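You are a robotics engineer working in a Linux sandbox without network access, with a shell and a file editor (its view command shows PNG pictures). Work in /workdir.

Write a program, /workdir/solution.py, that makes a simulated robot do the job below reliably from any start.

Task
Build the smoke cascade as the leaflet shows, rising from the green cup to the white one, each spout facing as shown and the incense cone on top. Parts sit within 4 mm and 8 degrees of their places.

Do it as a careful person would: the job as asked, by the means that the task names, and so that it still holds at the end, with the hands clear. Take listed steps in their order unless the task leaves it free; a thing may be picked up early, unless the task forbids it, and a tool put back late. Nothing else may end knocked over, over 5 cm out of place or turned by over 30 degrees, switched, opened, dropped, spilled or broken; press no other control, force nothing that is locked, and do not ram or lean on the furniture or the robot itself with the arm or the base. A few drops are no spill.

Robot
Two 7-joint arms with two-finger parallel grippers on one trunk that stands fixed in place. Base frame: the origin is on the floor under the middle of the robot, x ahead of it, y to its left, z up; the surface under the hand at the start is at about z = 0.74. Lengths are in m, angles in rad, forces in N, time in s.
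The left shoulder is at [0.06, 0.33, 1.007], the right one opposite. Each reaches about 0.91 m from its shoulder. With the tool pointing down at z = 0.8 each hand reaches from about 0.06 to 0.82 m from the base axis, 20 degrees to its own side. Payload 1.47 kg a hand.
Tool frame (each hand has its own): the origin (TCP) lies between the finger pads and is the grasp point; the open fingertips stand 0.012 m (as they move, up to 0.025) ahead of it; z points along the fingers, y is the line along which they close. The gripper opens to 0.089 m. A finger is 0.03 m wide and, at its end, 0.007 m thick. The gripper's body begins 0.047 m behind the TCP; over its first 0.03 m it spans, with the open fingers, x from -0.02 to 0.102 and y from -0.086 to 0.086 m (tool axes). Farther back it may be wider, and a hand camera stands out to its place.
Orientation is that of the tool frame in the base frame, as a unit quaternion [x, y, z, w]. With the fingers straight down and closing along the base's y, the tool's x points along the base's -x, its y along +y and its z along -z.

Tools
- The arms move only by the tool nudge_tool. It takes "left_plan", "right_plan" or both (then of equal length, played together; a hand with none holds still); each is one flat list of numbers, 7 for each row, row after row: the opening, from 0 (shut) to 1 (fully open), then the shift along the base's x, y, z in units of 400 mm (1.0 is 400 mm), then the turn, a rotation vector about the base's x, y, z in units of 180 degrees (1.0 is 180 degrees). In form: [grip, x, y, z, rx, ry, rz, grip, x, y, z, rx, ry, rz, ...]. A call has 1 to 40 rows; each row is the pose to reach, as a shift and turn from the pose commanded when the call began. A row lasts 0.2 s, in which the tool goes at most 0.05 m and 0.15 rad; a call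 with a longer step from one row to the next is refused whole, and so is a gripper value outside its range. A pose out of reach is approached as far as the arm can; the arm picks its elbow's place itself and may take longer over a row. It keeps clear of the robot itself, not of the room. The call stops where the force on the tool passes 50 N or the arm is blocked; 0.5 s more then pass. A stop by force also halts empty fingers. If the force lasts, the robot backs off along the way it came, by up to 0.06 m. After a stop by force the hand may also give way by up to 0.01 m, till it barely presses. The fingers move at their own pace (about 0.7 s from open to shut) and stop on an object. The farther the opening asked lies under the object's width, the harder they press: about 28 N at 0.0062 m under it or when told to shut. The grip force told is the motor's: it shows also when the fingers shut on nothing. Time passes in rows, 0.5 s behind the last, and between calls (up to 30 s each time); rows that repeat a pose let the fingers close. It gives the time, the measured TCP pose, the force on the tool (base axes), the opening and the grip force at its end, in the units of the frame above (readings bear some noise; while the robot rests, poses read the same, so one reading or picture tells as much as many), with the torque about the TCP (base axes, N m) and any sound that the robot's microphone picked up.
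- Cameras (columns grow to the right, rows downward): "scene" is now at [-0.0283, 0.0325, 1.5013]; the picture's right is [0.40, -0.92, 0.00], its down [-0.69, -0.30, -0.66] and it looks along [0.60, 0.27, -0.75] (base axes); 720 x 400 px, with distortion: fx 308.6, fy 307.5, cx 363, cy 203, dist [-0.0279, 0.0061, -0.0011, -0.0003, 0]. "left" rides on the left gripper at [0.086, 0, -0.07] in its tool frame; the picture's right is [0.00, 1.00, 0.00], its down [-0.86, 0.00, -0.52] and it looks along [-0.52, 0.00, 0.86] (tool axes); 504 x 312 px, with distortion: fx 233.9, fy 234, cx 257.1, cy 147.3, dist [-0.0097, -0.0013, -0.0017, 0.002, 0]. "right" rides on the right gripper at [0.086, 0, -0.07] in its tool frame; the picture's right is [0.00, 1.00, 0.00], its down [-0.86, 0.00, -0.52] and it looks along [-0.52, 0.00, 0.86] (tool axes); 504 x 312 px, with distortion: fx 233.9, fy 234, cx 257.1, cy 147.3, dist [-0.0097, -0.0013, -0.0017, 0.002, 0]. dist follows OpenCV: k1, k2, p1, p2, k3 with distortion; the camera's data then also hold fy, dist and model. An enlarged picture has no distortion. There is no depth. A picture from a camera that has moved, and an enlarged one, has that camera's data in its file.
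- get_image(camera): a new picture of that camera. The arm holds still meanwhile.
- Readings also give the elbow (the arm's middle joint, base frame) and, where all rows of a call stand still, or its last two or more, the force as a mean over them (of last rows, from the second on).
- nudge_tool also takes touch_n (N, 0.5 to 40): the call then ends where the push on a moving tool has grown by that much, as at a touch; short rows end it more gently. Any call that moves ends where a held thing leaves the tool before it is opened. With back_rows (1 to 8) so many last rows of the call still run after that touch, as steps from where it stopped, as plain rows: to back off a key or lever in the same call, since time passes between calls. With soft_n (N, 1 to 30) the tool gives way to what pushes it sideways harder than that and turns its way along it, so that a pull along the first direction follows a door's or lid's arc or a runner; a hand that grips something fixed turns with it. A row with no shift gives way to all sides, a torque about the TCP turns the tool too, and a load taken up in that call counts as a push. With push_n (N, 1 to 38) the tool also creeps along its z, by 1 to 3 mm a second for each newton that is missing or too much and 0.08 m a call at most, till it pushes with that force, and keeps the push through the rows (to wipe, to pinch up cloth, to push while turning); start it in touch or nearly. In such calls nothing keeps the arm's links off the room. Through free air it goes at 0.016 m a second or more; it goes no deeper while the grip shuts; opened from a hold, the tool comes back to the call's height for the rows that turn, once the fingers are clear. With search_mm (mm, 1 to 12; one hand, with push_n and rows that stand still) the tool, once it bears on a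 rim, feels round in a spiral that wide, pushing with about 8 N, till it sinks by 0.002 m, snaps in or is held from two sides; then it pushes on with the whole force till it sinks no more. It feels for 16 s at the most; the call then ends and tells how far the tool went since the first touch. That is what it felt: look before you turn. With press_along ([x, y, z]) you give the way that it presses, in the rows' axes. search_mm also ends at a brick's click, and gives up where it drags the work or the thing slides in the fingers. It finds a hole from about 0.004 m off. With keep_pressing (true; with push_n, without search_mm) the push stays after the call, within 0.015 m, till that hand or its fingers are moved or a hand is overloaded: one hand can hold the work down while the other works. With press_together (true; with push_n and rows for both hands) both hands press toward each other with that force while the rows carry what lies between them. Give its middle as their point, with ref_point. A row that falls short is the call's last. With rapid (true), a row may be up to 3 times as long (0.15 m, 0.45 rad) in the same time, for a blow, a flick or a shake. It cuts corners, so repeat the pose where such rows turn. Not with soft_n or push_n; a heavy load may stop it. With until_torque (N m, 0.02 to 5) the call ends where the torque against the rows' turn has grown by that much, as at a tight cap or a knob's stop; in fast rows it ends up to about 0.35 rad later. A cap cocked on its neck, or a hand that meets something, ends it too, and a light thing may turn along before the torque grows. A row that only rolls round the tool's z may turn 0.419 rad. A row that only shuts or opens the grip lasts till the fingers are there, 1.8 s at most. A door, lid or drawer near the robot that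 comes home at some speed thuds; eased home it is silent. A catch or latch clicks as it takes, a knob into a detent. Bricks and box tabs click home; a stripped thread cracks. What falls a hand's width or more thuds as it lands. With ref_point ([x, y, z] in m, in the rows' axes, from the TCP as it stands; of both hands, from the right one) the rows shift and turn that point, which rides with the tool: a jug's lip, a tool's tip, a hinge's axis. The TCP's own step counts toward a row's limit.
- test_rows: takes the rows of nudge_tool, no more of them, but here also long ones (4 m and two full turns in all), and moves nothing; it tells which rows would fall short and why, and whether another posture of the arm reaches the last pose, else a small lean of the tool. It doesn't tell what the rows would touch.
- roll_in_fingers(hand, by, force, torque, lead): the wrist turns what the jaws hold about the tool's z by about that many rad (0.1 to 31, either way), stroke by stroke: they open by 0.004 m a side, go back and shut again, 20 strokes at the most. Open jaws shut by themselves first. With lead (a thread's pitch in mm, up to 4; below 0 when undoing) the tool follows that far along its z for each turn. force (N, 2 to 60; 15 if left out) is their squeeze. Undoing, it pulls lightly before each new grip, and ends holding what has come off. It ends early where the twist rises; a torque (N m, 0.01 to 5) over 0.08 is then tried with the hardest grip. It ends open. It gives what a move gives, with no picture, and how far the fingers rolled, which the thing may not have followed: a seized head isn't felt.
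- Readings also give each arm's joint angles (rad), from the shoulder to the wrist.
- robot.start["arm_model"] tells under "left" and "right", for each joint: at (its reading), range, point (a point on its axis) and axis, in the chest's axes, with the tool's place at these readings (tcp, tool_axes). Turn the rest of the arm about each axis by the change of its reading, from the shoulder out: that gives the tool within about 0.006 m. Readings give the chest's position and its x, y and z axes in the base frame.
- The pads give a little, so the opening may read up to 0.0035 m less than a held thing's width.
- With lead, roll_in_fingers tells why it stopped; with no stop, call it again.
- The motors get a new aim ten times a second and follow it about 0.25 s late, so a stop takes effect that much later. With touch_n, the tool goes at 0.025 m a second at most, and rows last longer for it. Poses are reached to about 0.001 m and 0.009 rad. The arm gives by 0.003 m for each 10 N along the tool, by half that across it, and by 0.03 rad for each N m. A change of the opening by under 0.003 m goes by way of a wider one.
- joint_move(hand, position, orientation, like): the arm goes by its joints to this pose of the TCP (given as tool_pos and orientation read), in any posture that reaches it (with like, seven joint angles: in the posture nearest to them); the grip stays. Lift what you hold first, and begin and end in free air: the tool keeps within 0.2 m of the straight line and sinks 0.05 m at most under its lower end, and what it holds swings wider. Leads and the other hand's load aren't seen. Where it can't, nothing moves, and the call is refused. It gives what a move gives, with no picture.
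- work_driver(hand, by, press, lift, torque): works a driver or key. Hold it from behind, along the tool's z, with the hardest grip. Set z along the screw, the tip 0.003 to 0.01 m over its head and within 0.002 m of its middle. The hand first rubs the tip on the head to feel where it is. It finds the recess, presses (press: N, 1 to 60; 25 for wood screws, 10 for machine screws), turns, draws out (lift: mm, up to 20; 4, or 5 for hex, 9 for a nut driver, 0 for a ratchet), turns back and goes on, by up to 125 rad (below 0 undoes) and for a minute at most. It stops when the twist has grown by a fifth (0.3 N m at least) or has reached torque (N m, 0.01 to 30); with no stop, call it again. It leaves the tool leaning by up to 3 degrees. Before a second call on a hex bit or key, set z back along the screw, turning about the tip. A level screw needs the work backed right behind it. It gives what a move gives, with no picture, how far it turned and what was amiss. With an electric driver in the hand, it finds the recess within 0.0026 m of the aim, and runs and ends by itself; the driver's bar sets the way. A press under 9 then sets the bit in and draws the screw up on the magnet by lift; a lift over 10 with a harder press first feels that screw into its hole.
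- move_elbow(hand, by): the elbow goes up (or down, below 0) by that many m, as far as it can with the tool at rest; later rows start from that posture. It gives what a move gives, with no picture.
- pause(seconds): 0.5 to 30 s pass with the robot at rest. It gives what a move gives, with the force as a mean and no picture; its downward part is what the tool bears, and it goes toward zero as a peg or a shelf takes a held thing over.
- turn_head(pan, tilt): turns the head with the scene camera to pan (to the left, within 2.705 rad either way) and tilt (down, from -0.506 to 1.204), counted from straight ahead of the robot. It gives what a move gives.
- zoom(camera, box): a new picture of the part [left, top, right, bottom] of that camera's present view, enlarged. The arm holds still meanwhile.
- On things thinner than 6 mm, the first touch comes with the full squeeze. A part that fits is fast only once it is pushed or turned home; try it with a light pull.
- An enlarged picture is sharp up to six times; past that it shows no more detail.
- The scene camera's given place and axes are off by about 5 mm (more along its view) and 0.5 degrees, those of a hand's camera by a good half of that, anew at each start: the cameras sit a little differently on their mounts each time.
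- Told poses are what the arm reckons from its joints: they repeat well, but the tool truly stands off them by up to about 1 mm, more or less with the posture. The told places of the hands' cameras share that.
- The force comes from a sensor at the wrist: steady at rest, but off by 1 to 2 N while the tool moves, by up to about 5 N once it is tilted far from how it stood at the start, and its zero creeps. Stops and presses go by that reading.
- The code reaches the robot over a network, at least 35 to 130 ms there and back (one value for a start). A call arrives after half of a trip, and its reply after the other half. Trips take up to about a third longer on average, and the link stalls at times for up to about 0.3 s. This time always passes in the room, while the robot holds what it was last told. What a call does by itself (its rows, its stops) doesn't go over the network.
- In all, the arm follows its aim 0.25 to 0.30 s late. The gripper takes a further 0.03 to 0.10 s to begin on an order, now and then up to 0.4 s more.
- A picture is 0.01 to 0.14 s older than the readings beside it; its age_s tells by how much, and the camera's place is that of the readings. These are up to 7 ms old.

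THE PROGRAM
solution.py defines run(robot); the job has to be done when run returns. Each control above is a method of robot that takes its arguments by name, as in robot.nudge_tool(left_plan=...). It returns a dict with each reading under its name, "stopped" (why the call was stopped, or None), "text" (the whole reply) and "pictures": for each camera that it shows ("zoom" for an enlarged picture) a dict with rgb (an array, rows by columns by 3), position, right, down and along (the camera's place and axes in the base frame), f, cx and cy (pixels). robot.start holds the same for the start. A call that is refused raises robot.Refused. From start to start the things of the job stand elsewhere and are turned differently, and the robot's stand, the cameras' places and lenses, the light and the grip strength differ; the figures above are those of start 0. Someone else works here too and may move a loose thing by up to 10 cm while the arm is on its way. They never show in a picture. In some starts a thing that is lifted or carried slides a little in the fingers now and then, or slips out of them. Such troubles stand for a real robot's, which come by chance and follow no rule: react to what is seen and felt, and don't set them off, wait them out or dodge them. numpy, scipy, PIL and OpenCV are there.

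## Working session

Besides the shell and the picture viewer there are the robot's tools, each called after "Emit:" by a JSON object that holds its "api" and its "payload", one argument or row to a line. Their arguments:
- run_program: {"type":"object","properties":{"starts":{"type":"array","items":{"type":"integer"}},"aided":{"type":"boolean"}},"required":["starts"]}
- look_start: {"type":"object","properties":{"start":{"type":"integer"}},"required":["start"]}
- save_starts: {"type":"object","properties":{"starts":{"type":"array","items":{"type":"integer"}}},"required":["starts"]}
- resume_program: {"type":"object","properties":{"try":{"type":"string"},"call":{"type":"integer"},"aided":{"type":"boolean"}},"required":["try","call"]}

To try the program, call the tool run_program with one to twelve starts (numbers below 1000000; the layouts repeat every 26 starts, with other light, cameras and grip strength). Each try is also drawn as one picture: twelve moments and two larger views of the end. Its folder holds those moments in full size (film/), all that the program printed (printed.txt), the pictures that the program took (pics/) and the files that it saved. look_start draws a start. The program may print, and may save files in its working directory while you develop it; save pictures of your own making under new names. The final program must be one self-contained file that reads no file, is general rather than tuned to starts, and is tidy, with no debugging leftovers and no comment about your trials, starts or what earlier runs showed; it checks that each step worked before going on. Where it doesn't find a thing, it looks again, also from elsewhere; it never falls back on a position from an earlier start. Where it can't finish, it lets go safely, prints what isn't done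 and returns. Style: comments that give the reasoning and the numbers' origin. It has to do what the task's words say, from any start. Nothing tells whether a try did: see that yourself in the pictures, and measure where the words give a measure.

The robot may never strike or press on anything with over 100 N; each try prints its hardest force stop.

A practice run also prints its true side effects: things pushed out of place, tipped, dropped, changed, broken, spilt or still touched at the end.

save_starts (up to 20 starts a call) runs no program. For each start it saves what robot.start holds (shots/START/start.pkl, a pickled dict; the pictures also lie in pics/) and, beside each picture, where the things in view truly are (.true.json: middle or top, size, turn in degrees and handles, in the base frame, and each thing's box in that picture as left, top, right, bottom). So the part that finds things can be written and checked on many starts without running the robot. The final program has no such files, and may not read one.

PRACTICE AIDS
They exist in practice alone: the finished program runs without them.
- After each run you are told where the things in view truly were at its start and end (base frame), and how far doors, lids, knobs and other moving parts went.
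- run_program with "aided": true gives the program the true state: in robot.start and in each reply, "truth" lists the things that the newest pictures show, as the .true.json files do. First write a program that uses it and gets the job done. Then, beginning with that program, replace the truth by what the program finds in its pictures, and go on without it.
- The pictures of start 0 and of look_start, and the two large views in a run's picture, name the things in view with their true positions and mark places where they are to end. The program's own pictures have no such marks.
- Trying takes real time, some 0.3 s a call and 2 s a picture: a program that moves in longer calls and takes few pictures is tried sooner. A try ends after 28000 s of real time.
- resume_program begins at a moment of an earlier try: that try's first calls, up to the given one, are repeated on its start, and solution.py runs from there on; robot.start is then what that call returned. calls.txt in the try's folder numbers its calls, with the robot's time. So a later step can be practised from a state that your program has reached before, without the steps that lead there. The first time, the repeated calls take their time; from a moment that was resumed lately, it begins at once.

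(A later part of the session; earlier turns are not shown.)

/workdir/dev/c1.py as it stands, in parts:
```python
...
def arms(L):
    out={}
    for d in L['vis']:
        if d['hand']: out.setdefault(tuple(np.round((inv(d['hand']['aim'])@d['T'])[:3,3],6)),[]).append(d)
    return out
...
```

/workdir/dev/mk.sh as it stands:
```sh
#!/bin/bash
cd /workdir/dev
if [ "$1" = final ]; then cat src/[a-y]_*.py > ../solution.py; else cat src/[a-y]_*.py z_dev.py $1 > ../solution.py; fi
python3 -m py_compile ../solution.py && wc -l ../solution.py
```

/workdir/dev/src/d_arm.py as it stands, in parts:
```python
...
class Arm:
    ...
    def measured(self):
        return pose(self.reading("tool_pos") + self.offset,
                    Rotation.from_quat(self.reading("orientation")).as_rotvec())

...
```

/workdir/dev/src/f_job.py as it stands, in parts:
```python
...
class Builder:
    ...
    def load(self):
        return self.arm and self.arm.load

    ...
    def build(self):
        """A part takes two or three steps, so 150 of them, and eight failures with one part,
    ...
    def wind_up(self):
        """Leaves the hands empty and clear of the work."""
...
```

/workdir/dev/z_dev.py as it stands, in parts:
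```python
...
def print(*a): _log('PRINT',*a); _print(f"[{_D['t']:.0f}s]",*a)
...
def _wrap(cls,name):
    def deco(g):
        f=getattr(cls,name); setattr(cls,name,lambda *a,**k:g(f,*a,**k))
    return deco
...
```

```bash
cd /workdir/dev; cat src/d_arm.py; cat lib.py; cat z_dev.py; cat x6.py
```

```text
# ---------------------------------------------------------------- the arms
# A cloud holds points on the things, with how far each may be off as a fourth column.

WIDEST = 0.0888     # the gripper's full opening, as it reads
SHUT = 0.003        # the least opening at which the fingers don't press on each other
PLAY = 0.0035       # each open finger's distance from a part: more than a close look is off by
SQUEEZE = 0.005     # asked under a part's width: about 20 N, since 0.0062 gives 28 N
SLANT = 48 * DEG    # the most that the tool tilts: from one side to the other it stands a part up
DOWN = pose(turn=(0, np.pi, 0))     # fingers straight down, closing along y
# The hand camera in the tool frame, as the robot tells it.
MOUNT = pose((0.086, 0, -0.0703), (0, -31.13 * DEG, 0)) @ pose(turn=(0, 0, np.pi / 2))


class Trouble(Exception):
    """A step did not work; the message says what was seen or felt."""


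def tool_at(point, yaw, tilt=0.0):
    """A tool pose with the fingers down. They point away from the camera's side by tilt,
    and at yaw 0 the camera rides on the robot's side."""
    return pose(point, (0, 0, yaw)) @ pose(turn=(0, -tilt, 0)) @ DOWN


def pinch(point, yaw, tilt, width, offset, depth):
    """Such a pose that has the point between the pads, offset from their middle and at depth
    from the fingertips."""
    return tool_at(point, yaw, tilt) @ pose((offset, 0, depth - fingertip(width)))


def hull(narrow, wide):
    """Boxes in the tool frame (low and high corners; y for one side) that hold the gripper
    at all openings from narrow to wide. The sizes (mm) are from side views of it."""
    y0, y1, tip = narrow / 2 / MM, wide / 2 / MM, fingertip(narrow) / MM
    boxes = np.array([(-15.5, 15.5, y0, y1 + 7, tip - 40, tip),         # plate
                      (-8, 8, y0, y1 + 14, tip - 50, tip - 8),          # its backing
                      (-15, 15, y0, y1 + 20, -60, tip - 36),            # the linkage, in steps
                      (-15, 15, y0, y1 + 34, -80, tip - 46),
                      (-10, 10, y0, y1 + 53, -90, tip - 53),
                      (-25, 35, -55, 55, -100, -43),                    # body
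                      (-42, 42, -55, 55, -250, -100),                   # body and wrist
                      (-60, -30, -20, 20, -122, -82),                   # plug
                      (70, 115, -16, 16, -102, -62),                    # camera
                      (35, 85, -6, 6, -130, -88)]) * MM                 # its strut
    return boxes[:, 0::2], boxes[:, 1::2]


def lowest(T, boxes):
    """The height over the table of such boxes and their mirror images, at pose T."""
    middle, half = (boxes[1] + boxes[0]) / 2, (boxes[1] - boxes[0]) / 2
    lower_side = middle @ T[2, :3] - 2 * np.maximum(middle[:, 1] * T[2, 1], 0)
    return (lower_side - half @ np.abs(T[2, :3])).min() + T[2, 3] - TABLE


def gap(T, boxes, cloud):
    """Their least distance from a cloud, counted up to 0.03 m, and their height over the table."""
    middles, halves = (boxes[1] + boxes[0]) / 2, (boxes[1] - boxes[0]) / 2
    least, height = 0.03, lowest(T, boxes)
    near = cloud[cloud[:, 2] + cloud[:, 3] > TABLE + height - least]
    x, y, z = apply(inv(T), near[:, :3]).T
    for m, h in zip(middles, halves):
        across = np.maximum(abs(x - m[0]) - h[0], abs(abs(y) - m[1]) - h[1])
        least = np.min(np.maximum(across, abs(z - m[2]) - h[2]) - near[:, 3], initial=least)
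    return least, height


def hand_gap(T, narrow, wide, cloud):
    """The same for the gripper. Past 35 degrees of tilt the wrist's joints come low too; they
    lie 0.19 to 0.32 m behind the TCP and stand out by 0.12 m, to a side that varies."""
    gaps = [gap(T, hull(narrow, wide), cloud)]
    if T[2, 2] > -np.cos(35 * DEG):
        gaps.append(gap(T, np.array([[(-0.12, -0.12, -0.32)], [(0.12, 0.12, -0.19)]]), cloud))
    return np.min(gaps, 0)


def blocked(eye, point, cloud):
    """Whether a cloud comes within 4 mm of the line of sight, short of its last 10 mm."""
    way, to = unit(eye - point), cloud[:, :3] - point
    along = to @ way
    return bool(((along > 0.01) & ((to * to).sum(1) - along ** 2 < 0.004 ** 2)).any())


class Arm:
    def __init__(self, robot, side):
        self.robot, self.side, self.reply = robot, side, robot.start
        self.sign = 1 if side == "left" else -1
        self.shoulder = np.array([0.06, 0.33 * self.sign, 1.007])   # from the robot's description
        # It rests high and out to its side, clear of the other arm and of the head's view.
        self.rest = tool_at((0.26, 0.52 * self.sign, 1.09), 0.76 * self.sign + np.pi)
        self.mount = MOUNT          # the camera's true place on the tool, once measured
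        self.offset = np.zeros(3)   # between the tool's place by the camera and by the readings
        self.aim = self.measured()  # the commanded pose, from which rows are counted
        self.opening = self.width()             # the commanded opening
        self.load, self.grip = None, None       # the held part and its pose in the tool frame
        self.failed = []            # (pose, cost): it didn't get there, or had no view or hold

    # ------------------------------------------------------------ what it feels

    def reading(self, name):
        return self.reply[f"{self.side}_{name}"]

    def width(self):
        return self.reading("width")

    def force(self):
        return np.array(self.reading("wrist_force"))

    def squeezes(self):
        """Empty fingers get to the opening that was asked, and then the motor rests."""
        return self.reading("gripper_force") > 3 and self.width() > self.opening + 0.8 * MM

    def measured(self):
        return pose(self.reading("tool_pos") + self.offset,
                    Rotation.from_quat(self.reading("orientation")).as_rotvec())

    def held(self):
        """The pose of its load."""
        return self.aim @ self.grip

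    # ------------------------------------------------------------ what it can do

    def posture(self, T):
        """The reach to spare at pose T, and the last joint's turn there (0 with the camera on
        the far side). From the arm's model: the wrist lies 0.247 m behind the TCP and 0.076 m
        off the tool's axis, and 0.2 to 0.649 m from the shoulder."""
        z = T[:3, 2]
        span = T[:3, 3] - 0.247 * z - self.shoulder
        out = unit(span - (span @ z) * z)
        reach = norm(span - 0.076 * out)
        return min(0.649 - reach, reach - 0.2), np.arctan2(-out @ T[:3, 1], out @ T[:3, 0])

    def reaches(self, T, spare=0.01):
        """The last joint stops at 3.05 rad; the rest of that is for the elbow's own drift."""
        reach, roll = self.posture(T)
        return reach > spare and abs(roll) < 2.7

    def roll_to(self, T):
        return abs(self.posture(T)[1] - self.posture(self.aim)[1])

    def room(self, T, cloud):
        """The gap of the hand and its load to the things at pose T, and to the table."""
        gaps = [hand_gap(T, self.width(), self.width(), cloud)]
        if self.load:
            gaps.append(gap(T @ self.grip, (self.load.corners[:1], self.load.corners[-1:]), cloud))
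        return np.min(gaps, 0)

    def failures_near(self, T):
        return sum(cost for F, cost in self.failed if (apart(T, F) < (0.06, 0.2)).all())

    def line(self, A, B, step=0.04, turn_step=0.13):
        """Poses on the straight way from A to B, turning the way round that the wrist can.
        The steps stay under a row's limits of 0.05 m and 0.15 rad."""
        def angles(T):
            lean = swing(-UP, T[:3, 2])
            bearing = np.arctan2(*(T[:3, 3] - self.shoulder)[1::-1])
            roll = self.posture(T)[1]
            if abs(roll) > 2.7:     # near half a turn, only the joint's reading tells which way
                joint = -self.sign * self.reading("joint angles")[6]
                roll = joint + wrap(roll - joint)
            return lean, yaw_of(pose(turn=-lean) @ T @ DOWN), bearing - roll

        (lean0, yaw0, free0), (lean1, yaw1, free1) = angles(A), angles(B)
        turn = free1 - free0 + wrap(yaw1 - yaw0 - free1 + free0)
        way, tilt = B[:3, 3] - A[:3, 3], lean1 - lean0
        n = int(max(norm(way) / step, np.hypot(turn, norm(tilt)) / turn_step)) + 1
        return [pose(A[:3, 3] + way * t, lean0 + tilt * t) @ pose(turn=UP * (yaw0 + turn * t))
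                @ DOWN for t in np.arange(1, n + 1) / n]

    # ------------------------------------------------------------ moving

    def nudge(self, poses, **options):
        """One call of nudge_tool, in its units of 0.4 m and half a turn."""
        grip = np.clip(self.opening / WIDEST, 0, 1)
        rows = [(grip, *(T - self.aim)[:3, 3] / 0.4, *turn_between(self.aim, T) / np.pi)
                for T in poses]
        options[f"{self.side}_plan"] = np.ravel(rows).tolist()
        self.reply = self.robot.nudge_tool(**options)

    def move(self, T, step=0.04):
        """Straight to T through free air; the last row is repeated to let the arm settle. Poses
        are reached to 1 mm and 0.01 rad, so five times that means that something is amiss."""
        poses = self.line(self.aim, T, step) + [T]
        for piece in (poses[i:i + 40] for i in range(0, len(poses), 40)):
            self.nudge(piece)
            self.aim, why = piece[-1], self.reply["stopped"]
            if why or (apart(self.measured(), self.aim) > (5 * MM, 0.05)).any():
                self.reply = self.robot.pause(seconds=1)
                self.aim = self.measured()
                if self.load and not self.squeezes():
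                    # The stop comes 0.5 s late, by when the hand has gone on by up to 0.1 m.
                    back = (poses[0] - self.aim)[:3, 3]
                    back = unit(back) * min(norm(back), 0.1)
                    self.load.last = self.load.middle(self.held()) + back
                    raise Trouble(f"the {self.load.name} has slipped out of the fingers")
                self.failed.append((T, 10))
                raise Trouble(f"the {self.side} arm: {why or 'it fell short'}")
            if self.load:
                self.load.last = self.load.middle(self.held())

    def rise(self, by, step=0.04):
        self.move(shifted(self.aim, UP * by), step)

    def ready(self):
        """Goes by its joints to a pose high before the shoulder, with the upper arm straight
        up. On straight ways the elbow wanders, till the first joint may meet its stop."""
        self.reply = self.robot.joint_move(
            hand=self.side, position=[0.53, 0.33 * self.sign, 1.07], orientation=[1, 0, 0, 0],
            like=[0, 0, 0, 1.78, 0, 1.4, 0])
        self.aim = self.measured()

    def lower(self, depth, force):
        """Down by depth or until something pushes back by force; returns what is left of depth."""
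        T = shifted(self.aim, -UP * depth)
        self.nudge(self.line(self.aim, T, 3 * MM), touch_n=force)
        left = self.measured()[2, 3] - T[2, 3]
        self.aim = shifted(T, UP * left) if self.reply["stopped"] else T
        return left

    def ease(self, height, zero):
        """Feels its way straight up or down to a height of the TCP, and returns how far it
        stayed short. Aiming 2.5 mm ahead pushes with 4 to 5 N, and downward it goes on till that
        is resisted. The hand gives way to side forces (counted from zero) by 0.3 mm a newton,
        about as the arm itself does; where it sticks it rocks a little, as with a tight peg."""
        rocking = np.array([(0, 0, 0), (0, 0, 0), (1, 0, 0), (-1.5, 1, 0), (0.5, -2, 0)]) * 0.7 * MM
        way, ahead, stalls = np.sign(height - self.aim[2, 3]), 2.5 * MM, 0
        left = (height - self.measured()[2, 3]) * way
        while left > -ahead * (way < 0) and stalls < (len(rocking) if left > 1.5 * MM else 1):
            side = (self.force() - zero) * [1, 1, 0]
            T = shifted(self.aim, side * 0.3 * MM * (norm(side) > 0.4) + rocking[stalls])
            T[2, 3] = height + way * (ahead - left)
            self.move(T)
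            before, left = left, (height - self.measured()[2, 3]) * way
            stalls = stalls + 1 if before - left < 0.6 * MM else 0
        return left

    def open_to(self, width):
        self.opening = min(width, WIDEST)
        self.nudge([self.aim] * 2)

    # ------------------------------------------------------------ its camera

    def look(self, points):
        """A picture of these points. Its camera data are finer than the tool's readings, so
        the tool's pose is taken from them."""
        box = box_round(self.robot.start["pictures"][self.side], self.aim @ self.mount, points)
        picture = self.robot.zoom(camera=self.side, box=box)["pictures"]["zoom"]
        self.aim = camera_pose(picture) @ inv(MOUNT)
        self.offset = self.aim[:3, 3] - self.reading("tool_pos")
        view = View(picture, self.aim @ self.mount)
        view.hand = [(finger_mesh(self.width(), linkage=True), self.aim)]
        if self.load:
            view.hand.append((self.load.mesh, self.held()))
        return view

    def calibrate(self):
        """Measures how the camera sits on its mount, from the fingers at three openings. It is
        said to be off by about 3 mm and 0.3 degrees; the search goes four times as far."""
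        shots, fingers = [], grid((-0.02, 0.02), (-0.05, 0.05), (-0.005, 0.026))
        for width in (0.014, 0.04, 0.066):
            self.open_to(width)
            view = self.look(apply(self.aim, fingers))
            view.T, view.eye = MOUNT, MOUNT[:3, 3]
            shots.append((view, finger_mesh(self.width()), ()))
        T = best_of(shots, [np.eye(4)], grid(*[np.arange(-13, 14) * MM] * 3), MM)
        T = fit(shots, T, MOUNT, np.r_[[5 * MM] * 3, [0.3 * DEG] * 3], np.eye(4))
        good = np.mean([match(view, mesh, T)[0] for view, mesh, _ in shots]) > 0.35
        if good:
            self.mount = inv(T) @ MOUNT
        return good
import sys,pickle,glob,time,json
sys.path.insert(0,'/workdir/dev')
from sheet import sheet
for _f in sorted(glob.glob('/workdir/dev/src/[a-y]_*.py')): exec(compile(open(_f).read(),_f,'exec'))
np.set_printoptions(precision=2,suppress=True,linewidth=200)
def load(run): return pickle.load(open(sorted(glob.glob(f'/workdir/runs/{run}*/log.pkl'),key=len)[0],'rb'))
def pic(r): return list(r['pictures'].values())[0]
def draw(v,items,k=1,gamma=0.7,occ=(),count=400):
    im=cv2.resize((255*(v.rgb/255.)**gamma).astype(np.uint8),None,fx=k,fy=k,interpolation=cv2.INTER_CUBIC)
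    for i,(m,T) in enumerate(items):
        for p in v.project(outline(v,m,T,[o for j,o in enumerate(items) if j!=i]+list(occ),count)[0]):
            if np.abs(p).max()<5000: cv2.circle(im,tuple(np.round(((p+0.5)*k-0.5)*16).astype(int)),10,(255,0,0),-1,cv2.LINE_AA,4)
    return im
def toolT(s,h):
    T=pose(s[h+'_tool_pos']); T[:3,:3]=Rotation.from_quat(s[h+'_orientation']).as_matrix(); return T
def six(T): return np.r_[T[:3,3]*1000,turn_between(np.eye(4),T)/DEG]
def builder(run,call):
    st=load(run)['states']; st=st[max(k for k in st if k<=call)]
    b=Builder(type('R',(),{'Refused':KeyError,'start':{**st['arms'][0]['reply'],'pictures':st['cams'],'head pan, tilt':[0,0]}})); N={t.name:t for t in b.bench.things}
    for n,(P,d,on,last) in st['things'].items(): N[n].pose,N[n].doubt,N[n].on,N[n].last=P,d,on and N[on],last
    b.spots=st['spots']
    for n,P in st.get('origins',{}).items(): N[n].origin=P
    for a,s in zip(b.arms,st['arms']):
        a.__dict__.update(s); a.load=s['load'] and N[s['load']]
        if st['arm']==a.side: b.arm=a
    return b,N


# ================================================================ development only
import pickle,time,traceback
np.set_printoptions(precision=1,suppress=True,linewidth=220)
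_D={'txt':[],'calls':[],'vis':[],'truth':[],'states':{},'t':0,'b':None}
def _log(*a): _D['txt'].append(f"{_D['t']:6.1f} #{len(_D['calls'])} "+' '.join(str(x) for x in a))
def _six(T): return np.r_[T[:3,3]*1000,turn_between(np.eye(4),T)/DEG]
_print=print
def print(*a): _log('PRINT',*a); _print(f"[{_D['t']:.0f}s]",*a)
def _pack(r): return {**r,'pictures':{k:{**v,'rgb':cv2.imencode('.png',v['rgb'])[1]} for k,v in r.get('pictures',{}).items()}}
class _Rec:
    def __init__(s,robot): _D['tape']=[_pack(robot.start)]; s.robot=robot; s.start=robot.start; s.Refused=robot.Refused
    def __getattr__(s,n):
        def f(**kw):
            r=getattr(s.robot,n)(**kw); _D['tape'].append((n,kw,_pack(r))); _D['calls'].append((n,kw,{k:v for k,v in r.items() if k!='pictures'})); _D['t']=r.get('time',_D['t'])
            if 'truth' in r: _D['truth']=r['truth']
            for l in r['text'].split('\n'):
                if any(w in l for w in('sound','heard','thud','click','crack')): _log('TEXT',l)
            if r.get('stopped') and 'as much as was asked' not in r['stopped']: _log('STOP',r['stopped'])
            return r
        return f
def _true(t,T):
    for x in _D['truth']:
        if x['name'].replace(' spouted','').replace('black ','').replace('brass cone ','')==t.name and norm(np.array(x['centre'])-t.middle(T))<0.15:
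            if t.name=='leaflet': return ''
            return f"err {(apply(T,t.corners.mean(0))-x['centre'])*1000} {wrap(yaw_of(T)-x['yaw']*DEG,t.period or 1e-9)/DEG:.1f} truetilt {x['tilt']}"
    return ''
def _snap(kind,view,name,extra=None):
    B=_D['b'].bench; a=_D['b'].arm
    _D['vis'].append(dict(kind=kind,name=name,png=cv2.imencode('.png',view.rgb.astype(np.uint8))[1],T=view.T,f=view.f,c=view.centre,t=_D['t'],
        state={t.name:(t.pose,t.doubt,t.on and t.on.name) for t in B.things},hand=view.hand and dict(width=a.width(),aim=a.aim,load=a.load and a.load.name,grip=a.grip),truth=_D['truth'],extra=extra))
    return _D['vis'][-1]
def _wrap(cls,name):
    def deco(g):
        f=getattr(cls,name); setattr(cls,name,lambda *a,**k:g(f,*a,**k))
    return deco
@_wrap(Bench,'settle')
def _(f,*a): _D['settle']=f(*a); return _D['settle']
@_wrap(Bench,'track')
def _(f,s,view,t,*a):
    d=_snap('track',view,t.name); P=t.pose; r=f(s,view,t,*a); T,sc,sh=_D['settle']; d['out']=t.pose if r else T
    _log(f"v{len(_D['vis'])-1} track {t.name} {r} m{sc:.2f} sh{sh:.2f} d{(t.top(d['out'])-t.top(P))[:2]*1000} {turn_between(P,d['out'])[2]/DEG:.1f}",_true(t,d['out'])); return r
@_wrap(Bench,'find')
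def _(f,s,views,t,c,reach,*k):
    ds=[_snap('find',v,t.name,(c,reach)) for v in views] if k or t.name in('basin','leaflet','stem holder') else []
    t0=time.time(); r=f(s,views,t,c,reach,*k)
    for d in ds: d['out']=t.pose if r else None
    _log(f"v{len(_D['vis'])-1} find {t.name} {r} {time.time()-t0:.1f}s",f"lean{lean_of(t.pose)/DEG:.0f} "+_true(t,t.pose) if r else ''); return r
@_wrap(Bench,'tumble')
def _(f,*a): r=f(*a); _D.setdefault('tumbles',[]).append(r); return r
@_wrap(Bench,'pin_down')
def _(f,s,views,t):
    ds=[_snap('pin',v,t.name) for v in views]; t0=time.time(); _D['tumbles']=[]; r=f(s,views,t); T=t.pose if r else max(_D['tumbles'],key=lambda x:x[1])[0]
    for d in ds: d['out']=T
    _log(f"v{len(_D['vis'])-2} pin {t.name} {r} {time.time()-t0:.1f}s lean{lean_of(T)/DEG:.0f} up{(T-t.laid(T))[2,3]*1000:.1f}",_true(t,T),' '.join(f'{lean_of(P)/DEG:.0f}:{m:.2f}' for P,m in _D['tumbles'])); return r
@_wrap(Builder,'check_grip')
def _(f,s,arm,view,**k):
    d=_snap('grip',view,arm.load.name); G=arm.grip; d['out']=arm.aim@G; f(s,arm,view,**k); d['out']=arm.aim@arm.grip; p=arm.load
    _log(f"v{len(_D['vis'])-1} grip {p.name} w{arm.width()*1000:.1f} m{match(view,p.mesh,d['out'],view.hand[:-1])[0]:.2f} foot(tool){(arm.grip-G)[:3,3]*1000} {turn_between(G,arm.grip)/DEG}",_true(p,d['out']))
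def _plan(f,s,p,*a):
    t0=time.time(); r=f(s,p,*a)
    if r is NO_PLAN: _log('PLAN',p.name,'NONE',f"{time.time()-t0:.1f}s"); return r
    T=r.start@r.hold; tl=lambda T:round(np.arcsin(-T[2,0])/DEG)
    _log(f"PLAN {p.name} {r.arm.side} c{r.cost:.1f} w{r.width*1000:.0f} tilt{tl(T)} post{np.array(r.arm.posture(T))*[1000,1]}",'' if r.place is None else f"-> {r.place[:2,3]*1000} tilt{tl(r.place@r.hold)} lean{lean_of(r.place)/DEG:.0f}",f"{time.time()-t0:.1f}s"); return r
_wrap(Builder,'plan')(_plan); _wrap(Builder,'plan_turn')(_plan)
@_wrap(Bench,'in_place')
def _(f,s,views,p):
    r=f(s,views,p); m,h=np.array([match(v,p.mesh,p.pose,s.blockers(v,p,p.pose)) for v in views]).T
    _log('AUDIT',len(views),p.name,r,f"{m@h/(h.sum()+1e-9):.2f}/{h.sum():.1f}"); return r
@_wrap(Arm,'lower')
def _(f,s,depth,force):
    r=f(s,depth,force); _log(f"lower {depth*1000:.1f} left {r*1000:.1f} F{s.reading('wrist_force')} {'touch' if s.reply['stopped'] else ''} side{s.aim[:3,:2].T@(s.measured()-s.aim)[:3,3]*1000}"); return r
@_wrap(Arm,'ease')
def _(f,s,h,zero):
    n=len(_D['calls']); A=s.aim; r=f(s,h,zero); C=[c[2] for c in _D['calls'][n:]]
    _log(f"ease left {r*1000:.1f} side{A[:3,:2].T@(s.aim-A)[:3,3]*1000}",' '.join(f"{(c[s.side+'_tool_pos'][2]+s.offset[2]-h)*1000:.0f}"+(f"/{norm(c[s.side+'_wrist_force']-zero):.0f}" if norm(c[s.side+'_wrist_force']-zero)>1.5 else '') for c in C)); return r
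def _state(b):
    return dict(things={t.name:(t.pose,t.doubt,t.on and t.on.name,t.last) for t in b.bench.things},spots=b.spots,origins={p.name:p.origin for p in b.bench.parts},arm=b.arm and b.arm.side,
        arms=[dict(mount=a.mount,offset=a.offset,aim=a.aim,opening=a.opening,grip=a.grip,reply={k:v for k,v in a.reply.items() if k!='pictures'},load=a.load and a.load.name) for a in b.arms],
        cams={k:{**v,'rgb':np.zeros(v['rgb'].shape,bool)} for k,v in b.robot.start['pictures'].items()})
@_wrap(Builder,'recover')
def _(f,s,*a,**k): _D['states'][len(_D['calls'])]=_state(s); _log('STATE'); return f(s,*a,**k)
@_wrap(Builder,'advance')
def _(f,s,*a): _D['states'][len(_D['calls'])]=_state(s); return f(s,*a)
@_wrap(Arm,'move')
def _(f,s,T,*a,**k):
    try: f(s,T,*a,**k)
    except Trouble: _log('MOVEFAIL',_six(T),_six(s.aim),s.reading('joint angles'),s.posture(T)); raise
    if norm(np.array(s.reading('wrist_force')))>8: _log('FORCE',s.reading('wrist_force'))
@_wrap(Arm,'calibrate')
def _(f,s): r=f(s); _log('calib',s.side,r,_six(inv(MOUNT)@s.mount)); return r
def _tb(f,s,*a):
    try: return f(s,*a)
    except (Trouble,StopIteration): raise
    except Exception: _log(traceback.format_exc()); _print(traceback.format_exc()[-600:]); raise
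for _n in('survey','build'): _wrap(Builder,_n)(_tb)
@_wrap(Builder,'__init__')
def _(f,s,robot): _D['b']=s; f(s,robot)
_run=run
def run(robot):
    t0=time.time()
    try: _run(_Rec(robot))
    except Exception: _log(traceback.format_exc()); _print(traceback.format_exc()[-600:])
    finally:
        _log('real',round(time.time()-t0)); open('dev.txt','w').write('\n'.join(_D['txt'])+'\n'); pickle.dump({k:_D[k] for k in('calls','vis','states')},open('log.pkl','wb')); pickle.dump(_D['tape'],open('tape.pkl','wb'))
@_wrap(Builder,'drag')
def _(f,s,p,arm,T,sh): _log('PLAN drag',p.name,arm.side,sh*1000); return f(s,p,arm,T,sh)
@_wrap(Builder,'tow')
def _(f,s,p,plan,sh): _log('PLAN tow by',p.name,plan.arm.side,f'c{plan.cost:.1f}',sh*1000); return f(s,p,plan,sh)
# deliberate drops on the way: every part once, at a random distance after lift-off
import random
DROP_P=0.4; DROP_MAX=0.22
def _drops(robot): 
    if 'rnd' not in _D: _D['rnd']=random.Random(int(sum(robot.start['left_joint angles'])*1e4)+SEED); _D['drop']={}
    return _D['rnd']
SEED=11
@_wrap(Arm,'move')
def _(f,s,T,step=0.04):
    r=_drops(s.robot); p=s.load
    if p is not None:
        D=_D['drop']
        if p.name not in D: D[p.name]=r.uniform(0.04,DROP_MAX) if r.random()<DROP_P else 1e9
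        d=norm((T-s.aim)[:3,3])
        if D[p.name]<d and step==0.04:
            poses=s.line(s.aim,T,step); k=int(D[p.name]/d*len(poses)); D[p.name]=1e9; poses=(poses+[T]*3)[:k+3]
            v=np.ravel([(s.opening/WIDEST,*(P-s.aim)[:3,3]/0.4,*turn_between(s.aim,P)/np.pi) for P in poses]).tolist(); rows={s.side+'_plan':v}
            for i in range(k,len(poses)): v[7*i]=min(1,(s.width()+0.008)/WIDEST)
            s.reply=s.robot.nudge_tool(**rows); s.aim=poses[-1]; s.robot.pause(seconds=1); s.open_to(s.opening)
            P=poses[k]@s.grip; p.last=p.middle(P); _log('DROP',p.name,'at',p.last*1000,'basin',norm((p.last-_D['b'].bench.basin.middle())[:2])*1000)
            raise Trouble('dropped')
        D[p.name]-=d*(step==0.04)
    return f(s,T,step)
@_wrap(Builder,'insert')
def _(f,s,arm):
    try: return f(s,arm)
    finally: _D['drop'][arm.load.name if arm.load else '']=1e9
@_wrap(Arm,'ease')
def _(f,s,*a): _D['drop'][s.load.name]=1e9; return f(s,*a)
_print0=_print
def _print(*a):
    if 'dropped' not in a[-1]: _print0(*[str(x)[:110] for x in a])
```

```bash
cd /workdir/runs/049_start131; python3 -c "
import cv2,numpy as np
ims=[cv2.imread(f'pics/{n}_zoom.png') for n in (398,400,402,405,407,409)]
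ims=[cv2.resize(i,(480,int(480*i.shape[0]/i.shape[1]))) for i in ims]
h=max(i.shape[0] for i in ims)
ims=[np.pad(i,((0,h-i.shape[0]),(0,0),(0,0))) for i in ims]
cv2.imwrite('/tmp/a.png',np.vstack([np.hstack(ims[:3]),np.hstack(ims[3:])]))
"; cd /workdir/dev; ./mk.sh
```

```text
2282 ../solution.py
```

View /tmp/a.png

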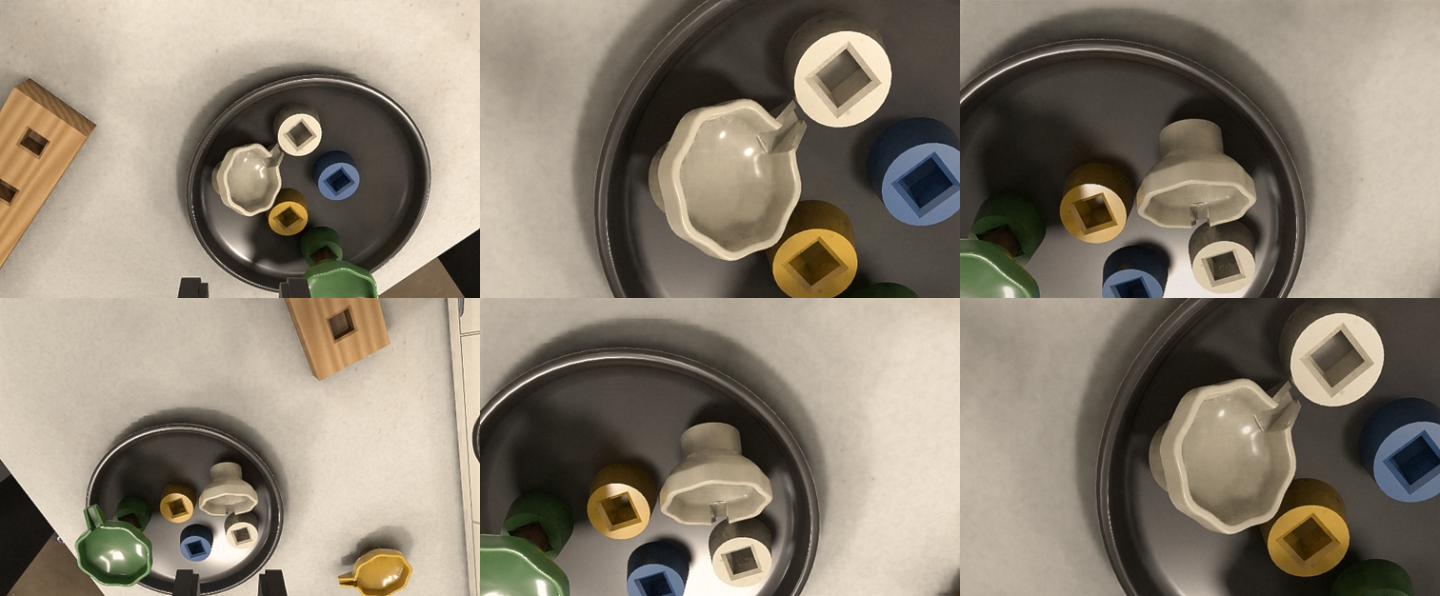

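Emit:
{"api": "run_program", "payload": {
  "starts": [131],
  "aided": true
}}

```text
start 131: the program ran to its end; ended at 490 s after 341 calls; force stops 0; side effects: none; picture: runs/050_start131/film.png
truly, at the start (base frame, m): black basin middle [0.533, 0.076, 0.753], turned 177.0 degrees; shortest stem middle [0.689, 0.221, 0.773], turned -84.0 degrees; green spouted cup middle [0.474, -0.322, 0.756], turned -121.0 degrees; short stem middle [0.68, 0.312, 0.785], turned -84.0 degrees; yellow spouted cup middle [0.691, 0.082, 0.756], turned -146.0 degrees; long stem middle [0.693, 0.175, 0.797], turned -84.0 degrees; blue spouted cup middle [0.478, -0.15, 0.756], turned -138.0 degrees; longest stem middle [0.684, 0.267, 0.809], turned -84.0 degrees; white spouted cup middle [0.77, 0.301, 0.756], turned -88.0 degrees; brass cone collar middle [0.589, -0.097, 0.753], turned 38.0 degrees; incense cone middle [0.704, -0.149, 0.758], turned -106.0 degrees; stem holder middle [0.687, 0.244, 0.752], turned -84.0 degrees
truly, at the end (base frame, m): black basin middle [0.533, 0.076, 0.753], turned 177.0 degrees; shortest stem middle [0.49, 0.097, 0.773], turned -93.0 degrees; green spouted cup middle [0.49, 0.103, 0.803], turned 87.0 degrees; short stem middle [0.534, 0.094, 0.785], turned -4.0 degrees; yellow spouted cup middle [0.527, 0.094, 0.827], turned 176.0 degrees; long stem middle [0.531, 0.05, 0.797], turned 176.0 degrees; blue spouted cup middle [0.532, 0.057, 0.851], turned 87.0 degrees; longest stem middle [0.575, 0.048, 0.809], turned -4.0 degrees; white spouted cup middle [0.569, 0.048, 0.875], turned 176.0 degrees; brass cone collar middle [0.576, 0.048, 0.89], turned 57.0 degrees; incense cone middle [0.576, 0.049,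 0.916], turned -87.0 degrees
[340s] Trying again: the white cup has slipped out of the fingers.
[490s] The smoke cascade is built.
```

```bash
cd /workdir/dev; ls -t | head -50; for f in x1.py x2.py x3.py x4.py x5.py; do [ -f $f ] && { echo "== $f"; head -c 1500 $f; }; done; cat d.sh
```

```text
final_v2.py
q17.py
z_dev.py
q16.py
q15.py
src_bak_0830
v.png
q14.py
q13.py
q12.py
q11.py
q10.py
final_v1.py
q9.py
src_bak_0725
q8.py
x6.py
case.txt
q6.py
src
q7.py
x9.py
q5.py
lib.py
empty.py
reg3.py
reg.py
src_c
q4.py
reg4.py
q3.py
replay.py
q2.py
p3.py
q1.py
p2.py
p1.py
q.py
d.sh
x8.py
x7.py
e.sh
t3.py
t6.py
g5.py
hist.py
g4.py
reg2.py
src_b
t5.py
== x1.py
def _run(robot):
    a=Arm(robot.robot,'left'); a.robot=robot; r=robot.pause(seconds=0.5); a.reply=r; a.opening=0.007
    a.zoom([0,0,504,312]); H=shifted(a.aim,-UP*0.004); R=H[:3,:3]; F0=np.array(a.reading('wrist_force'))
    def rep(tag=''):
        F=np.array(a.reading('wrist_force'))-F0
        _log(tag,(R.T@(a.aim-H)[:3,3])*1000,'at',R.T@(a.measured()-H)[:3,3]*1000,'F',R.T@F,[(x['centre'],x['tilt']) for x in _D['truth'] if x['name'] in('shortest stem','black basin')],a.reply['stopped'] or ''); return F
    def go(T,**kw):
        a.reply=robot.nudge_tool(**a.rows(a.line(a.aim,T,0.01)+[T]),**kw); a.aim=T; return rep()
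    for off in (0,1):
        O=shifted(H,R[:,0]*off*MM); go(shifted(O,UP*0.004))
        for z in (1,2,3,4,5,6,7,8,10,12,15,18,20,22):
            if go(shifted(O,-UP*z*MM))[2]>6: break
    _log('admit')
    O=shifted(H,R[:,0]*-0.5*MM); go(shifted(O,UP*0.004)); F=go(shifted(O,-UP*MM))
    for k in range(16):
        F=go(shifted(a.aim,F*[1,1,0]*0.3*MM*(norm(F[:2])>0.4)-UP*1.5*MM*(F[2]<4)))
== x2.py
@_wrap(Builder,'recover')
def _(f,s,*a):
    _D['n']=_D.get('n',0)+1
    if s.arm and s.arm.load and not s.arm.squeezes() or _D['n']>1:
        s.robot.pause(seconds=3); _D['states'][len(_D['calls'])]=_state(s); _log('STATE'); raise Trouble('stop for statistics')
    return f(s,*a)
== x3.py
def _run(robot):
    a=Arm(robot.robot,'left'); a.robot=robot
    r=robot.joint_move(hand='left',position=[0.53,0.33,1.07],orientation=Rotation.from_matrix(tool_at((0,0,0),np.pi)[:3,:3]).as_quat().tolist(),like=[-0.3,0.3,0.3,1.6,-0.1,1.3,0]); _log(r['text'][:700])
    r=robot.joint_move(hand='right',position=[0.53,-0.33,1.07],orientation=Rotation.from_matrix(tool_at((0,0,0),np.pi)[:3,:3]).as_quat().tolist(),like=[-0.3,0.3,0.3,1.6,-0.1,1.3,0]); _log(r['right_joint angles'],r['right_elbow'],r['time'])
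    a.reply=r; a.aim=a.measured()
    for T in (tool_at((0.5,0.2,0.76),np.pi,0.8),tool_at((0.5,0.2,0.76),np.pi,-0.8),tool_at((0.7,0.1,0.76),np.pi,0.8),tool_at((0.5,0.2,0.76),0.1,0.8)):
        r=robot.test_rows(**a.rows(a.line(a.aim,T,0.1,0.4))); _log(a.posture(T),{k:v for k,v in r.items() if k!='pictures'})
== x4.py
# resume from a logged state: RES maps the call number to a run
def _resume(robot,run,call):
    st=pickle.load(open(f'/workdir/runs/{run}/log.pkl','rb'))['states']; st=st[max(k for k in st if k<=call)]
    robot.start={**st['arms'][0]['reply'],**robot.start,'pictures':st['cams'],'head pan, tilt':[0,0]}
    b=Builder(robot); N={t.name:t for t in b.bench.things}
    for n,(P,d,on,last) in st['things'].items(): N[n].pose,N[n].doubt,N[n].on,N[n].last=P,d,on and N[on],last
    b.spots=st['spots']
    for a,s in zip(b.arms,st['arms']):
        a.__dict__.update(s); a.load=s['load'] and N[s['load']]
        if st['arm']==a.side: b.arm=a
    return b
== x5.py
def _run(robot):
    b=_resume(robot,'021_start38',139); p=b.next_part(); b.recover(p,False)
    for _ in range(12):
        if b.next_part() is p: b.advance(p)
#!/bin/bash
# d.sh RUN [from to]
f=$(ls -d /workdir/runs/$1* | awk '{print length, $0}' | sort -n | head -1 | cut -d" " -f2)/dev.txt
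awk -v a=${2:-0} -v b=${3:-9999} '$1>=a && $1<=b' $f | sed 's/  */ /g; s/\[ /[/g; s/ \]/]/g; s/truetilt/tt/; s/foot(tool)//; s/True/T/' | cut -c1-170
```

```bash
cd /workdir/dev; cat src/c_vision.py; sed -n 270,290p src/e_bench.py; sed -n '240,262p' ../runs/049_start131/calls.txt
```

```text
# ---------------------------------------------------------------- pictures
# A body is a (mesh, pose). A shot is a (view, mesh, the bodies that may hide some of it).

NO_SHIFT = np.zeros((1, 3))


def camera_pose(picture):
    """The camera's pose; its told axes are rounded, so they are squared up."""
    T = pose(picture["position"])
    u, _, vt = np.linalg.svd(np.stack([picture[k] for k in ("right", "down", "along")], 1))
    T[:3, :3] = u @ vt
    return T


def box_round(camera, T, points):
    """The zoom box, of the picture's own shape, that shows the points from camera pose T.
    It enlarges six times at most, since there is no more detail to be had."""
    size = np.array(camera["rgb"].shape[1::-1])
    q = apply(inv(T), points)
    uv = q[:, :2] / np.maximum(q[:, 2:], 0.01) * camera["f"] + [camera["cx"], camera["cy"]]
    low, high = np.clip(uv.min(0), 0, size), np.clip(uv.max(0), 0, size)
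    half = size / 2 * np.clip(((high - low) / size).max(), 1 / 6, 1)
    middle = np.clip((low + high) / 2, half, size - half)
    return np.r_[middle - half, middle + half].tolist()


def sample(image, uv):
    """An image's values at pixel positions of any shape; zero outside."""
    flat = uv.astype(np.float32, copy=False).reshape(-1, uv.shape[-2], 2)
    rows = 30000                # OpenCV takes fewer than 2 ** 15 rows at a time
    pieces = [cv2.remap(image, flat[i:i + rows], None, cv2.INTER_LINEAR)
              for i in range(0, len(flat), rows)]
    return np.concatenate(pieces).reshape(uv.shape[:-1] + image.shape[2:])


class View:
    """An enlarged, hence undistorted, picture and the camera's pose for it."""

    def __init__(self, picture, T):
        self.T, self.eye = T, T[:3, 3]
        self.f, self.centre = picture["f"], np.array([picture["cx"], picture["cy"]])
        self.rgb = picture["rgb"].astype(np.float32)
        self.soft = cv2.GaussianBlur(self.rgb, (0, 0), 0.7)     # less the grain of single pixels
        self.size = np.array(self.rgb.shape[1::-1])
        self.hand = []          # bodies: the fingers and what they hold
        self.fields = {}        # what field() has worked out, by blur
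        self.grain = 1.0        # scales the contrast under which an edge counts as faint
        self.free = np.full(self.rgb.shape[:2], 1e3, np.float32)    # px from edges struck out

    def project(self, points):
        q = (points - self.eye) @ self.T[:3, :3]
        return q[..., :2] / np.maximum(q[..., 2:], 0.01) * self.f + self.centre

    def shows(self, points):
        uv = self.project(points)
        return ((uv > 3) & (uv < self.size - 4)).all(-1)

    def scale(self, point):
        """Pixels to the metre at that point."""
        return self.f / max((point - self.eye) @ self.T[:3, 2], 0.05)

    def without(self, outlines, margin):
        """This view with all edges struck out that lie within margin of the outlines."""
        view, free = copy.copy(self), np.ones(self.free.shape, np.uint8)
        for points in outlines:
            for point in points[self.shows(points)]:
                centre = [int(x) for x in self.project(point).round()]
                cv2.circle(free, centre, round(margin * self.scale(point)), 0, -1)
        view.fields, view.free = {}, cv2.distanceTransform(free, cv2.DIST_L2, 3)
        return view

    def field(self, blur):
        """The direction of the colour edges at that blur (px), as cos and sin of twice the
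        angle: near length 1 on an edge, whether faint or strong, near 0 on a plain surface."""
        blur = 1.3 ** round(np.log(max(blur, 0.8)) / np.log(1.3))   # few steps, to be used again
        if blur not in self.fields:
            image = cv2.GaussianBlur(self.rgb, (0, 0), blur)
            # So scaled, a slope reads as the step in grey levels across the edge.
            gx, gy = (cv2.Sobel(image, cv2.CV_32F, *d) * np.float32(0.3 * np.hypot(blur, 1))
                      for d in ((1, 0), (0, 1)))
            xx, yy, xy = (gx * gx).mean(2), (gy * gy).mean(2), (gx * gy).mean(2)
            # A camera's grain is a few grey levels, and more where the picture is bright.
            faint = self.grain * (2.5 + 0.025 * image.mean(2))
            strength = (self.free > blur) / (xx + yy + faint ** 2)
            self.fields[blur] = np.dstack([xx - yy, 2 * xy]) * strength[..., None]
        return self.fields[blur]

    def colour(self, points):
        """The median colour at those points, as logarithms of red, green and blue."""
        points = points[self.shows(points)]
        if not len(points):
            return np.zeros(3)
        return np.log(np.median(sample(self.rgb, self.project(points)), 0) + 5)


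def in_sight(eye, points, bodies):
    seen = np.ones(len(points), bool)
    for mesh, T in bodies:
        seen[seen] = ~mesh.hides(apply(inv(T), eye), apply(inv(T), points[seen]))
    return seen


def outline(view, mesh, T, bodies=(), count=400):
    """Of count points, evenly spread on the edges of a mesh at pose T, those that are in sight,
    and the edges' normals in the picture."""
    eye = apply(inv(T), view.eye)
    front = mesh.facing(eye)[mesh.sides]
    drawn = (front[:, 0] != front[:, 1]) | (mesh.crease & front.any(1))
    ends = mesh.V[np.vstack([mesh.edges[drawn], mesh.lines])]
    along = np.diff(view.project(apply(T, ends)), axis=1)[:, 0]
    length = np.minimum(norm(along), 2000)      # px; an edge may run on behind the camera
    total = np.cumsum(length)
    marks = (np.arange(count) + 0.5) / count * total[-1]
    k = np.searchsorted(total, marks)
    share = ((total[k] - marks) / length[k])[:, None]
    own = ends[k, 0] * share + ends[k, 1] * (1 - share)
    points = apply(T, own)
    seen = ~mesh.hides(eye, own)
    seen[seen] = in_sight(view.eye, points[seen], bodies)
    return points[seen], unit(along[k[seen]])[:, ::-1] * [1, -1]


def agreement(view, points, normals, blur, shifts=NO_SHIFT):
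    """How well the picture's edges run along an outline, for each shift of it: 1 if all of it
    lies on clear edges of its own direction, about 0 on a plain or evenly grained surface."""
    q = ((points - view.eye) @ view.T[:3, :3]).astype(np.float32)
    d = (shifts @ view.T[:3, :3]).astype(np.float32)
    scale = np.float32(view.f) / (q[:, 2] + d[:, 2:])
    uv = np.dstack([(q[:, k] + d[:, k:k + 1]) * scale + np.float32(view.centre[k]) for k in (0, 1)])
    twice = np.stack([normals[:, 0] ** 2 - normals[:, 1] ** 2, 2 * normals.prod(1)], 1)
    # All directions get about the same say, so a stem's short ends count as much as its sides.
    weight = 1 / (1.1 + twice @ twice.mean(0))
    wanted = np.float32(twice.T * weight / weight.sum()).T.ravel()
    return sample(view.field(blur), uv).reshape(len(d), -1) @ wanted


def search(view, mesh, poses, shifts, step, bodies=(), count=150):
    """The agreement for every pose (rows) and shift (columns). The shifts are about step apart,
    so the edges are blurred to be felt from nearly half a step away."""
    scores = np.zeros((len(poses), len(shifts)))
    for row, T in zip(scores, poses):
        points, normals = outline(view, mesh, T, bodies, count)
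        if len(points) > count / 15:
            blur = 0.4 * step * view.scale(points.mean(0))
            row[:] = agreement(view, points, normals, blur, shifts)
    return scores


def best_of(shots, poses, shifts, step):
    scores = sum(search(view, mesh, poses, shifts, step, bodies) for view, mesh, bodies in shots)
    i, j = np.unravel_index(scores.argmax(), scores.shape)
    return shifted(poses[i], shifts[j])


def nearest_edges(view, uv, normals, window):
    """The offsets (px) along the normals to the nearest clear colour edges, and their weights."""
    s = np.arange(-window - 1, window + 1.01, 0.5)
    line = uv[:, None] + normals[:, None] * s[:, None]
    aside = normals[:, None, ::-1] * [1.5, -1.5]
    profile = sum(cv2.remap(view.soft, (line + k * aside).astype(np.float32), None, cv2.INTER_CUBIC,
                            borderMode=cv2.BORDER_REPLICATE) for k in (-1, 0, 1)) / 3
    slope = norm(profile[:, 2:] - profile[:, :-2]) / np.sqrt(3)     # grey levels a pixel
    left, middle, right, s = slope[:, :-2], slope[:, 1:-1], slope[:, 2:], s[2:-2]
    # A slope under 1.5 is grain. From 10 on it is plainly an edge, and the nearest such one wins.
    peak = (middle >= right) & (middle > left)
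    merit = peak * np.minimum(middle, 10) * np.exp(-0.8 * (s / window) ** 2)
    at = np.arange(len(uv)), merit.argmax(1)
    a, b, c = left[at], middle[at], right[at]
    offset = s[at[1]] + np.clip(0.25 * (a - c) / (a - 2 * b + c - 1e-9), -0.5, 0.5)
    return offset, (merit[at] > 0) * (b > 1.5) * b * b / (b * b + 9)


def fit(shots, T, frame, slack, expected=None):
    """The pose near T that lays the outlines of the shots on the edges of their pictures. slack
    says how far it may shift along and turn about the axes of frame, as standard deviations
    from the expected pose (T, unless given). Edges are sought in a narrowing window."""
    home = inv(frame) @ (T if expected is None else expected)
    axes, stiffness = frame[:3, :3].T, 1 / np.maximum(slack, 1e-6) ** 2
    for window in (1.5 * MM, 1.0 * MM, 0.7 * MM, 0.5 * MM, 0.5 * MM):
        rows = []
        for view, mesh, bodies in shots:
            points, normals = outline(view, mesh, T, bodies)
            inside = view.shows(points)
            points, normals = points[inside], normals[inside]
            if len(points) < 10:
                continue
            uv, width = view.project(points), max(2.0, window * view.scale(points.mean(0)))
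            moves = list(axes) + [np.cross(axis, points - frame[:3, 3]) for axis in axes]
            slopes = [((view.project(points + 1e-6 * move) - uv) * normals).sum(1) * 1e6
                      for move in moves]
            edges = nearest_edges(view, uv, normals, width)
            rows.append(np.column_stack([*slopes, *edges, np.full(len(uv), width)]))
        if not rows:
            break
        rows = np.vstack(rows)
        J, (offset, weight, width) = rows[:, :6], rows[:, 6:].T
        gone = inv(frame) @ T @ inv(home)
        gone = np.r_[gone[:3, 3], turn_between(np.eye(4), gone)]
        w = weight
        for _ in range(8):      # least squares; Cauchy's weights shed the edges of other things
            change = np.linalg.solve(J.T @ (J * w[:, None]) + np.diag(stiffness),
                                     J.T @ (w * offset) - stiffness * gone)
            w = weight / (1 + ((offset - J @ change) / (0.25 * width)) ** 2)
        T = frame @ pose(change[:3], change[3:]) @ inv(frame) @ T
    return T


def match(view, mesh, T, bodies=()):
    """The agreement to a quarter of a millimetre, and the share of the outline that shows."""
    whole = len(outline(view, mesh, T)[0])
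    points, normals = outline(view, mesh, T, bodies)
    inside = view.shows(points)
    if inside.any():
        inside &= sample(view.free, view.project(points)) > 2
    if inside.sum() < 10:
        return 0.0, 0.0
    blur = 0.25 * MM * view.scale(points.mean(0))
    return agreement(view, points[inside], normals[inside], blur)[0], inside.sum() / whole
        skin = skin[in_sight(view.eye, skin, [(thing.mesh, T), *bodies])]
        table = np.vstack([circle(thing.radius + out, TABLE, 32, *thing.middle(T)[:2])
                           for out in (0.02, 0.05, 0.09, 0.13)])
        table = table[in_sight(view.eye, table, bodies) & view.shows(table)][:32]
        r, g, b = view.colour(skin) - view.colour(table)
        leeway = np.array([0.7, 0.17, 0.25]) * (1.4 if fallen else 1)
        return (abs([g, r - g, b - g] - thing.tint) < leeway).all()

    # ------------------------------------------------------------ things that stand

    def shots(self, view, thing, T):
        """For a thing at pose T. All that is put together with it counts as one body, so that
        a dark stem's end is placed by the whole basin."""
        shots = [self.shot(view, thing, T)]
        for other in self.family(thing.base()):
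            if other is not thing:
                own = inv(thing.pose) @ other.pose
                if view.shows(apply(T @ own, other.skin[::10])).any():
                    shots.append((view, other.mesh.moved(own), self.blockers(view, other, T @ own)))
        return shots

240 325.1 s nudge_tool
241 327.5 s nudge_tool
242 328.7 s nudge_tool
243 330.3 s nudge_tool
244 331.8 s nudge_tool
245 335.5 s nudge_tool
246 337.1 s pause
247 338.9 s nudge_tool
248 339.0 s zoom
249 346.6 s nudge_tool
250 346.7 s zoom
251 351.3 s nudge_tool
252 351.4 s zoom
253 375.3 s nudge_tool
254 380.0 s nudge_tool
255 381.5 s joint_move
256 384.9 s nudge_tool
257 385.0 s zoom
258 386.9 s nudge_tool
259 389.2 s nudge_tool
260 390.5 s nudge_tool
261 392.1 s nudge_tool
262 393.8 s nudge_tool
```

```bash
cd /workdir/dev; ./d.sh 050 325 375 | cut -c1-150
cat > x10.py <<'E'
# resume 049_start131 after the slip, with the state of its aided twin
def _run(robot):
    L=pickle.load(open('/workdir/runs/050_start131/log.pkl','rb'))['states']
    st=L[min(k for k in L if L[k]['things']['longest stem'][2]=='basin')]
    robot.start={**st['arms'][0]['reply'],**robot.start,'pictures':st['cams'],'head pan, tilt':[0,0]}
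    b=Builder(robot); N={t.name:t for t in b.bench.things}
    for n,(P,d,on,last) in st['things'].items(): N[n].pose,N[n].doubt,N[n].on,N[n].last=P,d,on and N[on],last
    b.spots=st['spots']
    for a,s in zip(b.arms,st['arms']):
        a.mount=s['mount']; a.aim=a.measured()
    b.arm=b.arms[0]; w=N['white cup']; w.origin=w.pose; w.pose=None; w.last=np.array([0.6,0.11,0.9]); b.shaken=True
    try: b.build()
    except Trouble as e: print('Stopped',e)
    b.wind_up(); print([p.name for p in b.bench.parts if p.on is not p.support])
E
cat > xstop.py <<'E'
@_wrap(Builder,'make_room')
def _(f,s,*a): raise KeyError('stop')
E
./mk.sh "x10.py xstop.py"
```

```text
 331.2 #243 v50 track white cup T m0.62 sh1.00 d[1. -2.3] 0.2 err [1.1 0.2 0.2] 0.4 tt 0
 334.8 #245 lower 25.0 left -0.6 F[-0.5, 0.2, 0.3] side[-0.1 -0.7]
 338.3 #247 STOP stopped in row 5 (left hand): the held thing left the tool; the commanded pose is now the measured one
 339.9 #248 MOVEFAIL [768.8 311.1 809.1 89.4 140. -12.6] [768.6 311. 808.5 89.4 139.8 -12.6] [0.112, 0.963, -0.269, 1.114, 0.562, 1.037, 1.693] (np.fl
 339.9 #248 PRINT Trying again: the white cup has slipped out of the fingers.
 339.9 #248 STATE
 343.1 #251 v51 track stem holder T m0.90 sh0.48 d[0.3 -2.4] 0.1 err [-0.3 -0.4 0.] -0.3 tt 0
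 346.0 #253 v52 track stem holder T m0.86 sh0.31 d[-0.5 1.1] -0.0 err [-0.8 0.7 0.] -0.3 tt 0
 346.0 #253 v53 pin white cup T 5.1s lean0 up0.0 err [0.5 1.5 0.2] -0.4 tt 0 3:0.64 0:0.78 3:0.64 3:0.63 0:0.78 12:0.61 157:0.38 0:0.78 0:0.78
 354.0 #255 v55 track basin T m0.77 sh0.50 d[1.2 -0.6] -0.1 err [0. 0.5 1.] -0.2 tt 0
 359.4 #257 v56 track basin T m0.88 sh0.67 d[-0.1 1.] 0.1 err [-0.1 1.6 1.] -0.1 tt 0
 359.4 #257 AUDIT 2 green cup T 0.73/1.3
 359.4 #257 AUDIT 2 yellow cup T 0.67/1.7
 359.4 #257 AUDIT 2 blue cup T 0.75/2.0
 359.4 #257 PLAN white cup left c2.1 w45 tilt16 post[48.8 -2.] 0.0s
 368.2 #260 v57 track white cup T m0.59 sh1.00 d[0.9 -1.6] -0.0 err [1.4 -0.1 0.2] -0.4 tt 0
 371.9 #262 lower 25.0 left -0.6 F[-0.3, 0.2, 0.4] side[0.3 0.2]
2298 ../solution.py
```

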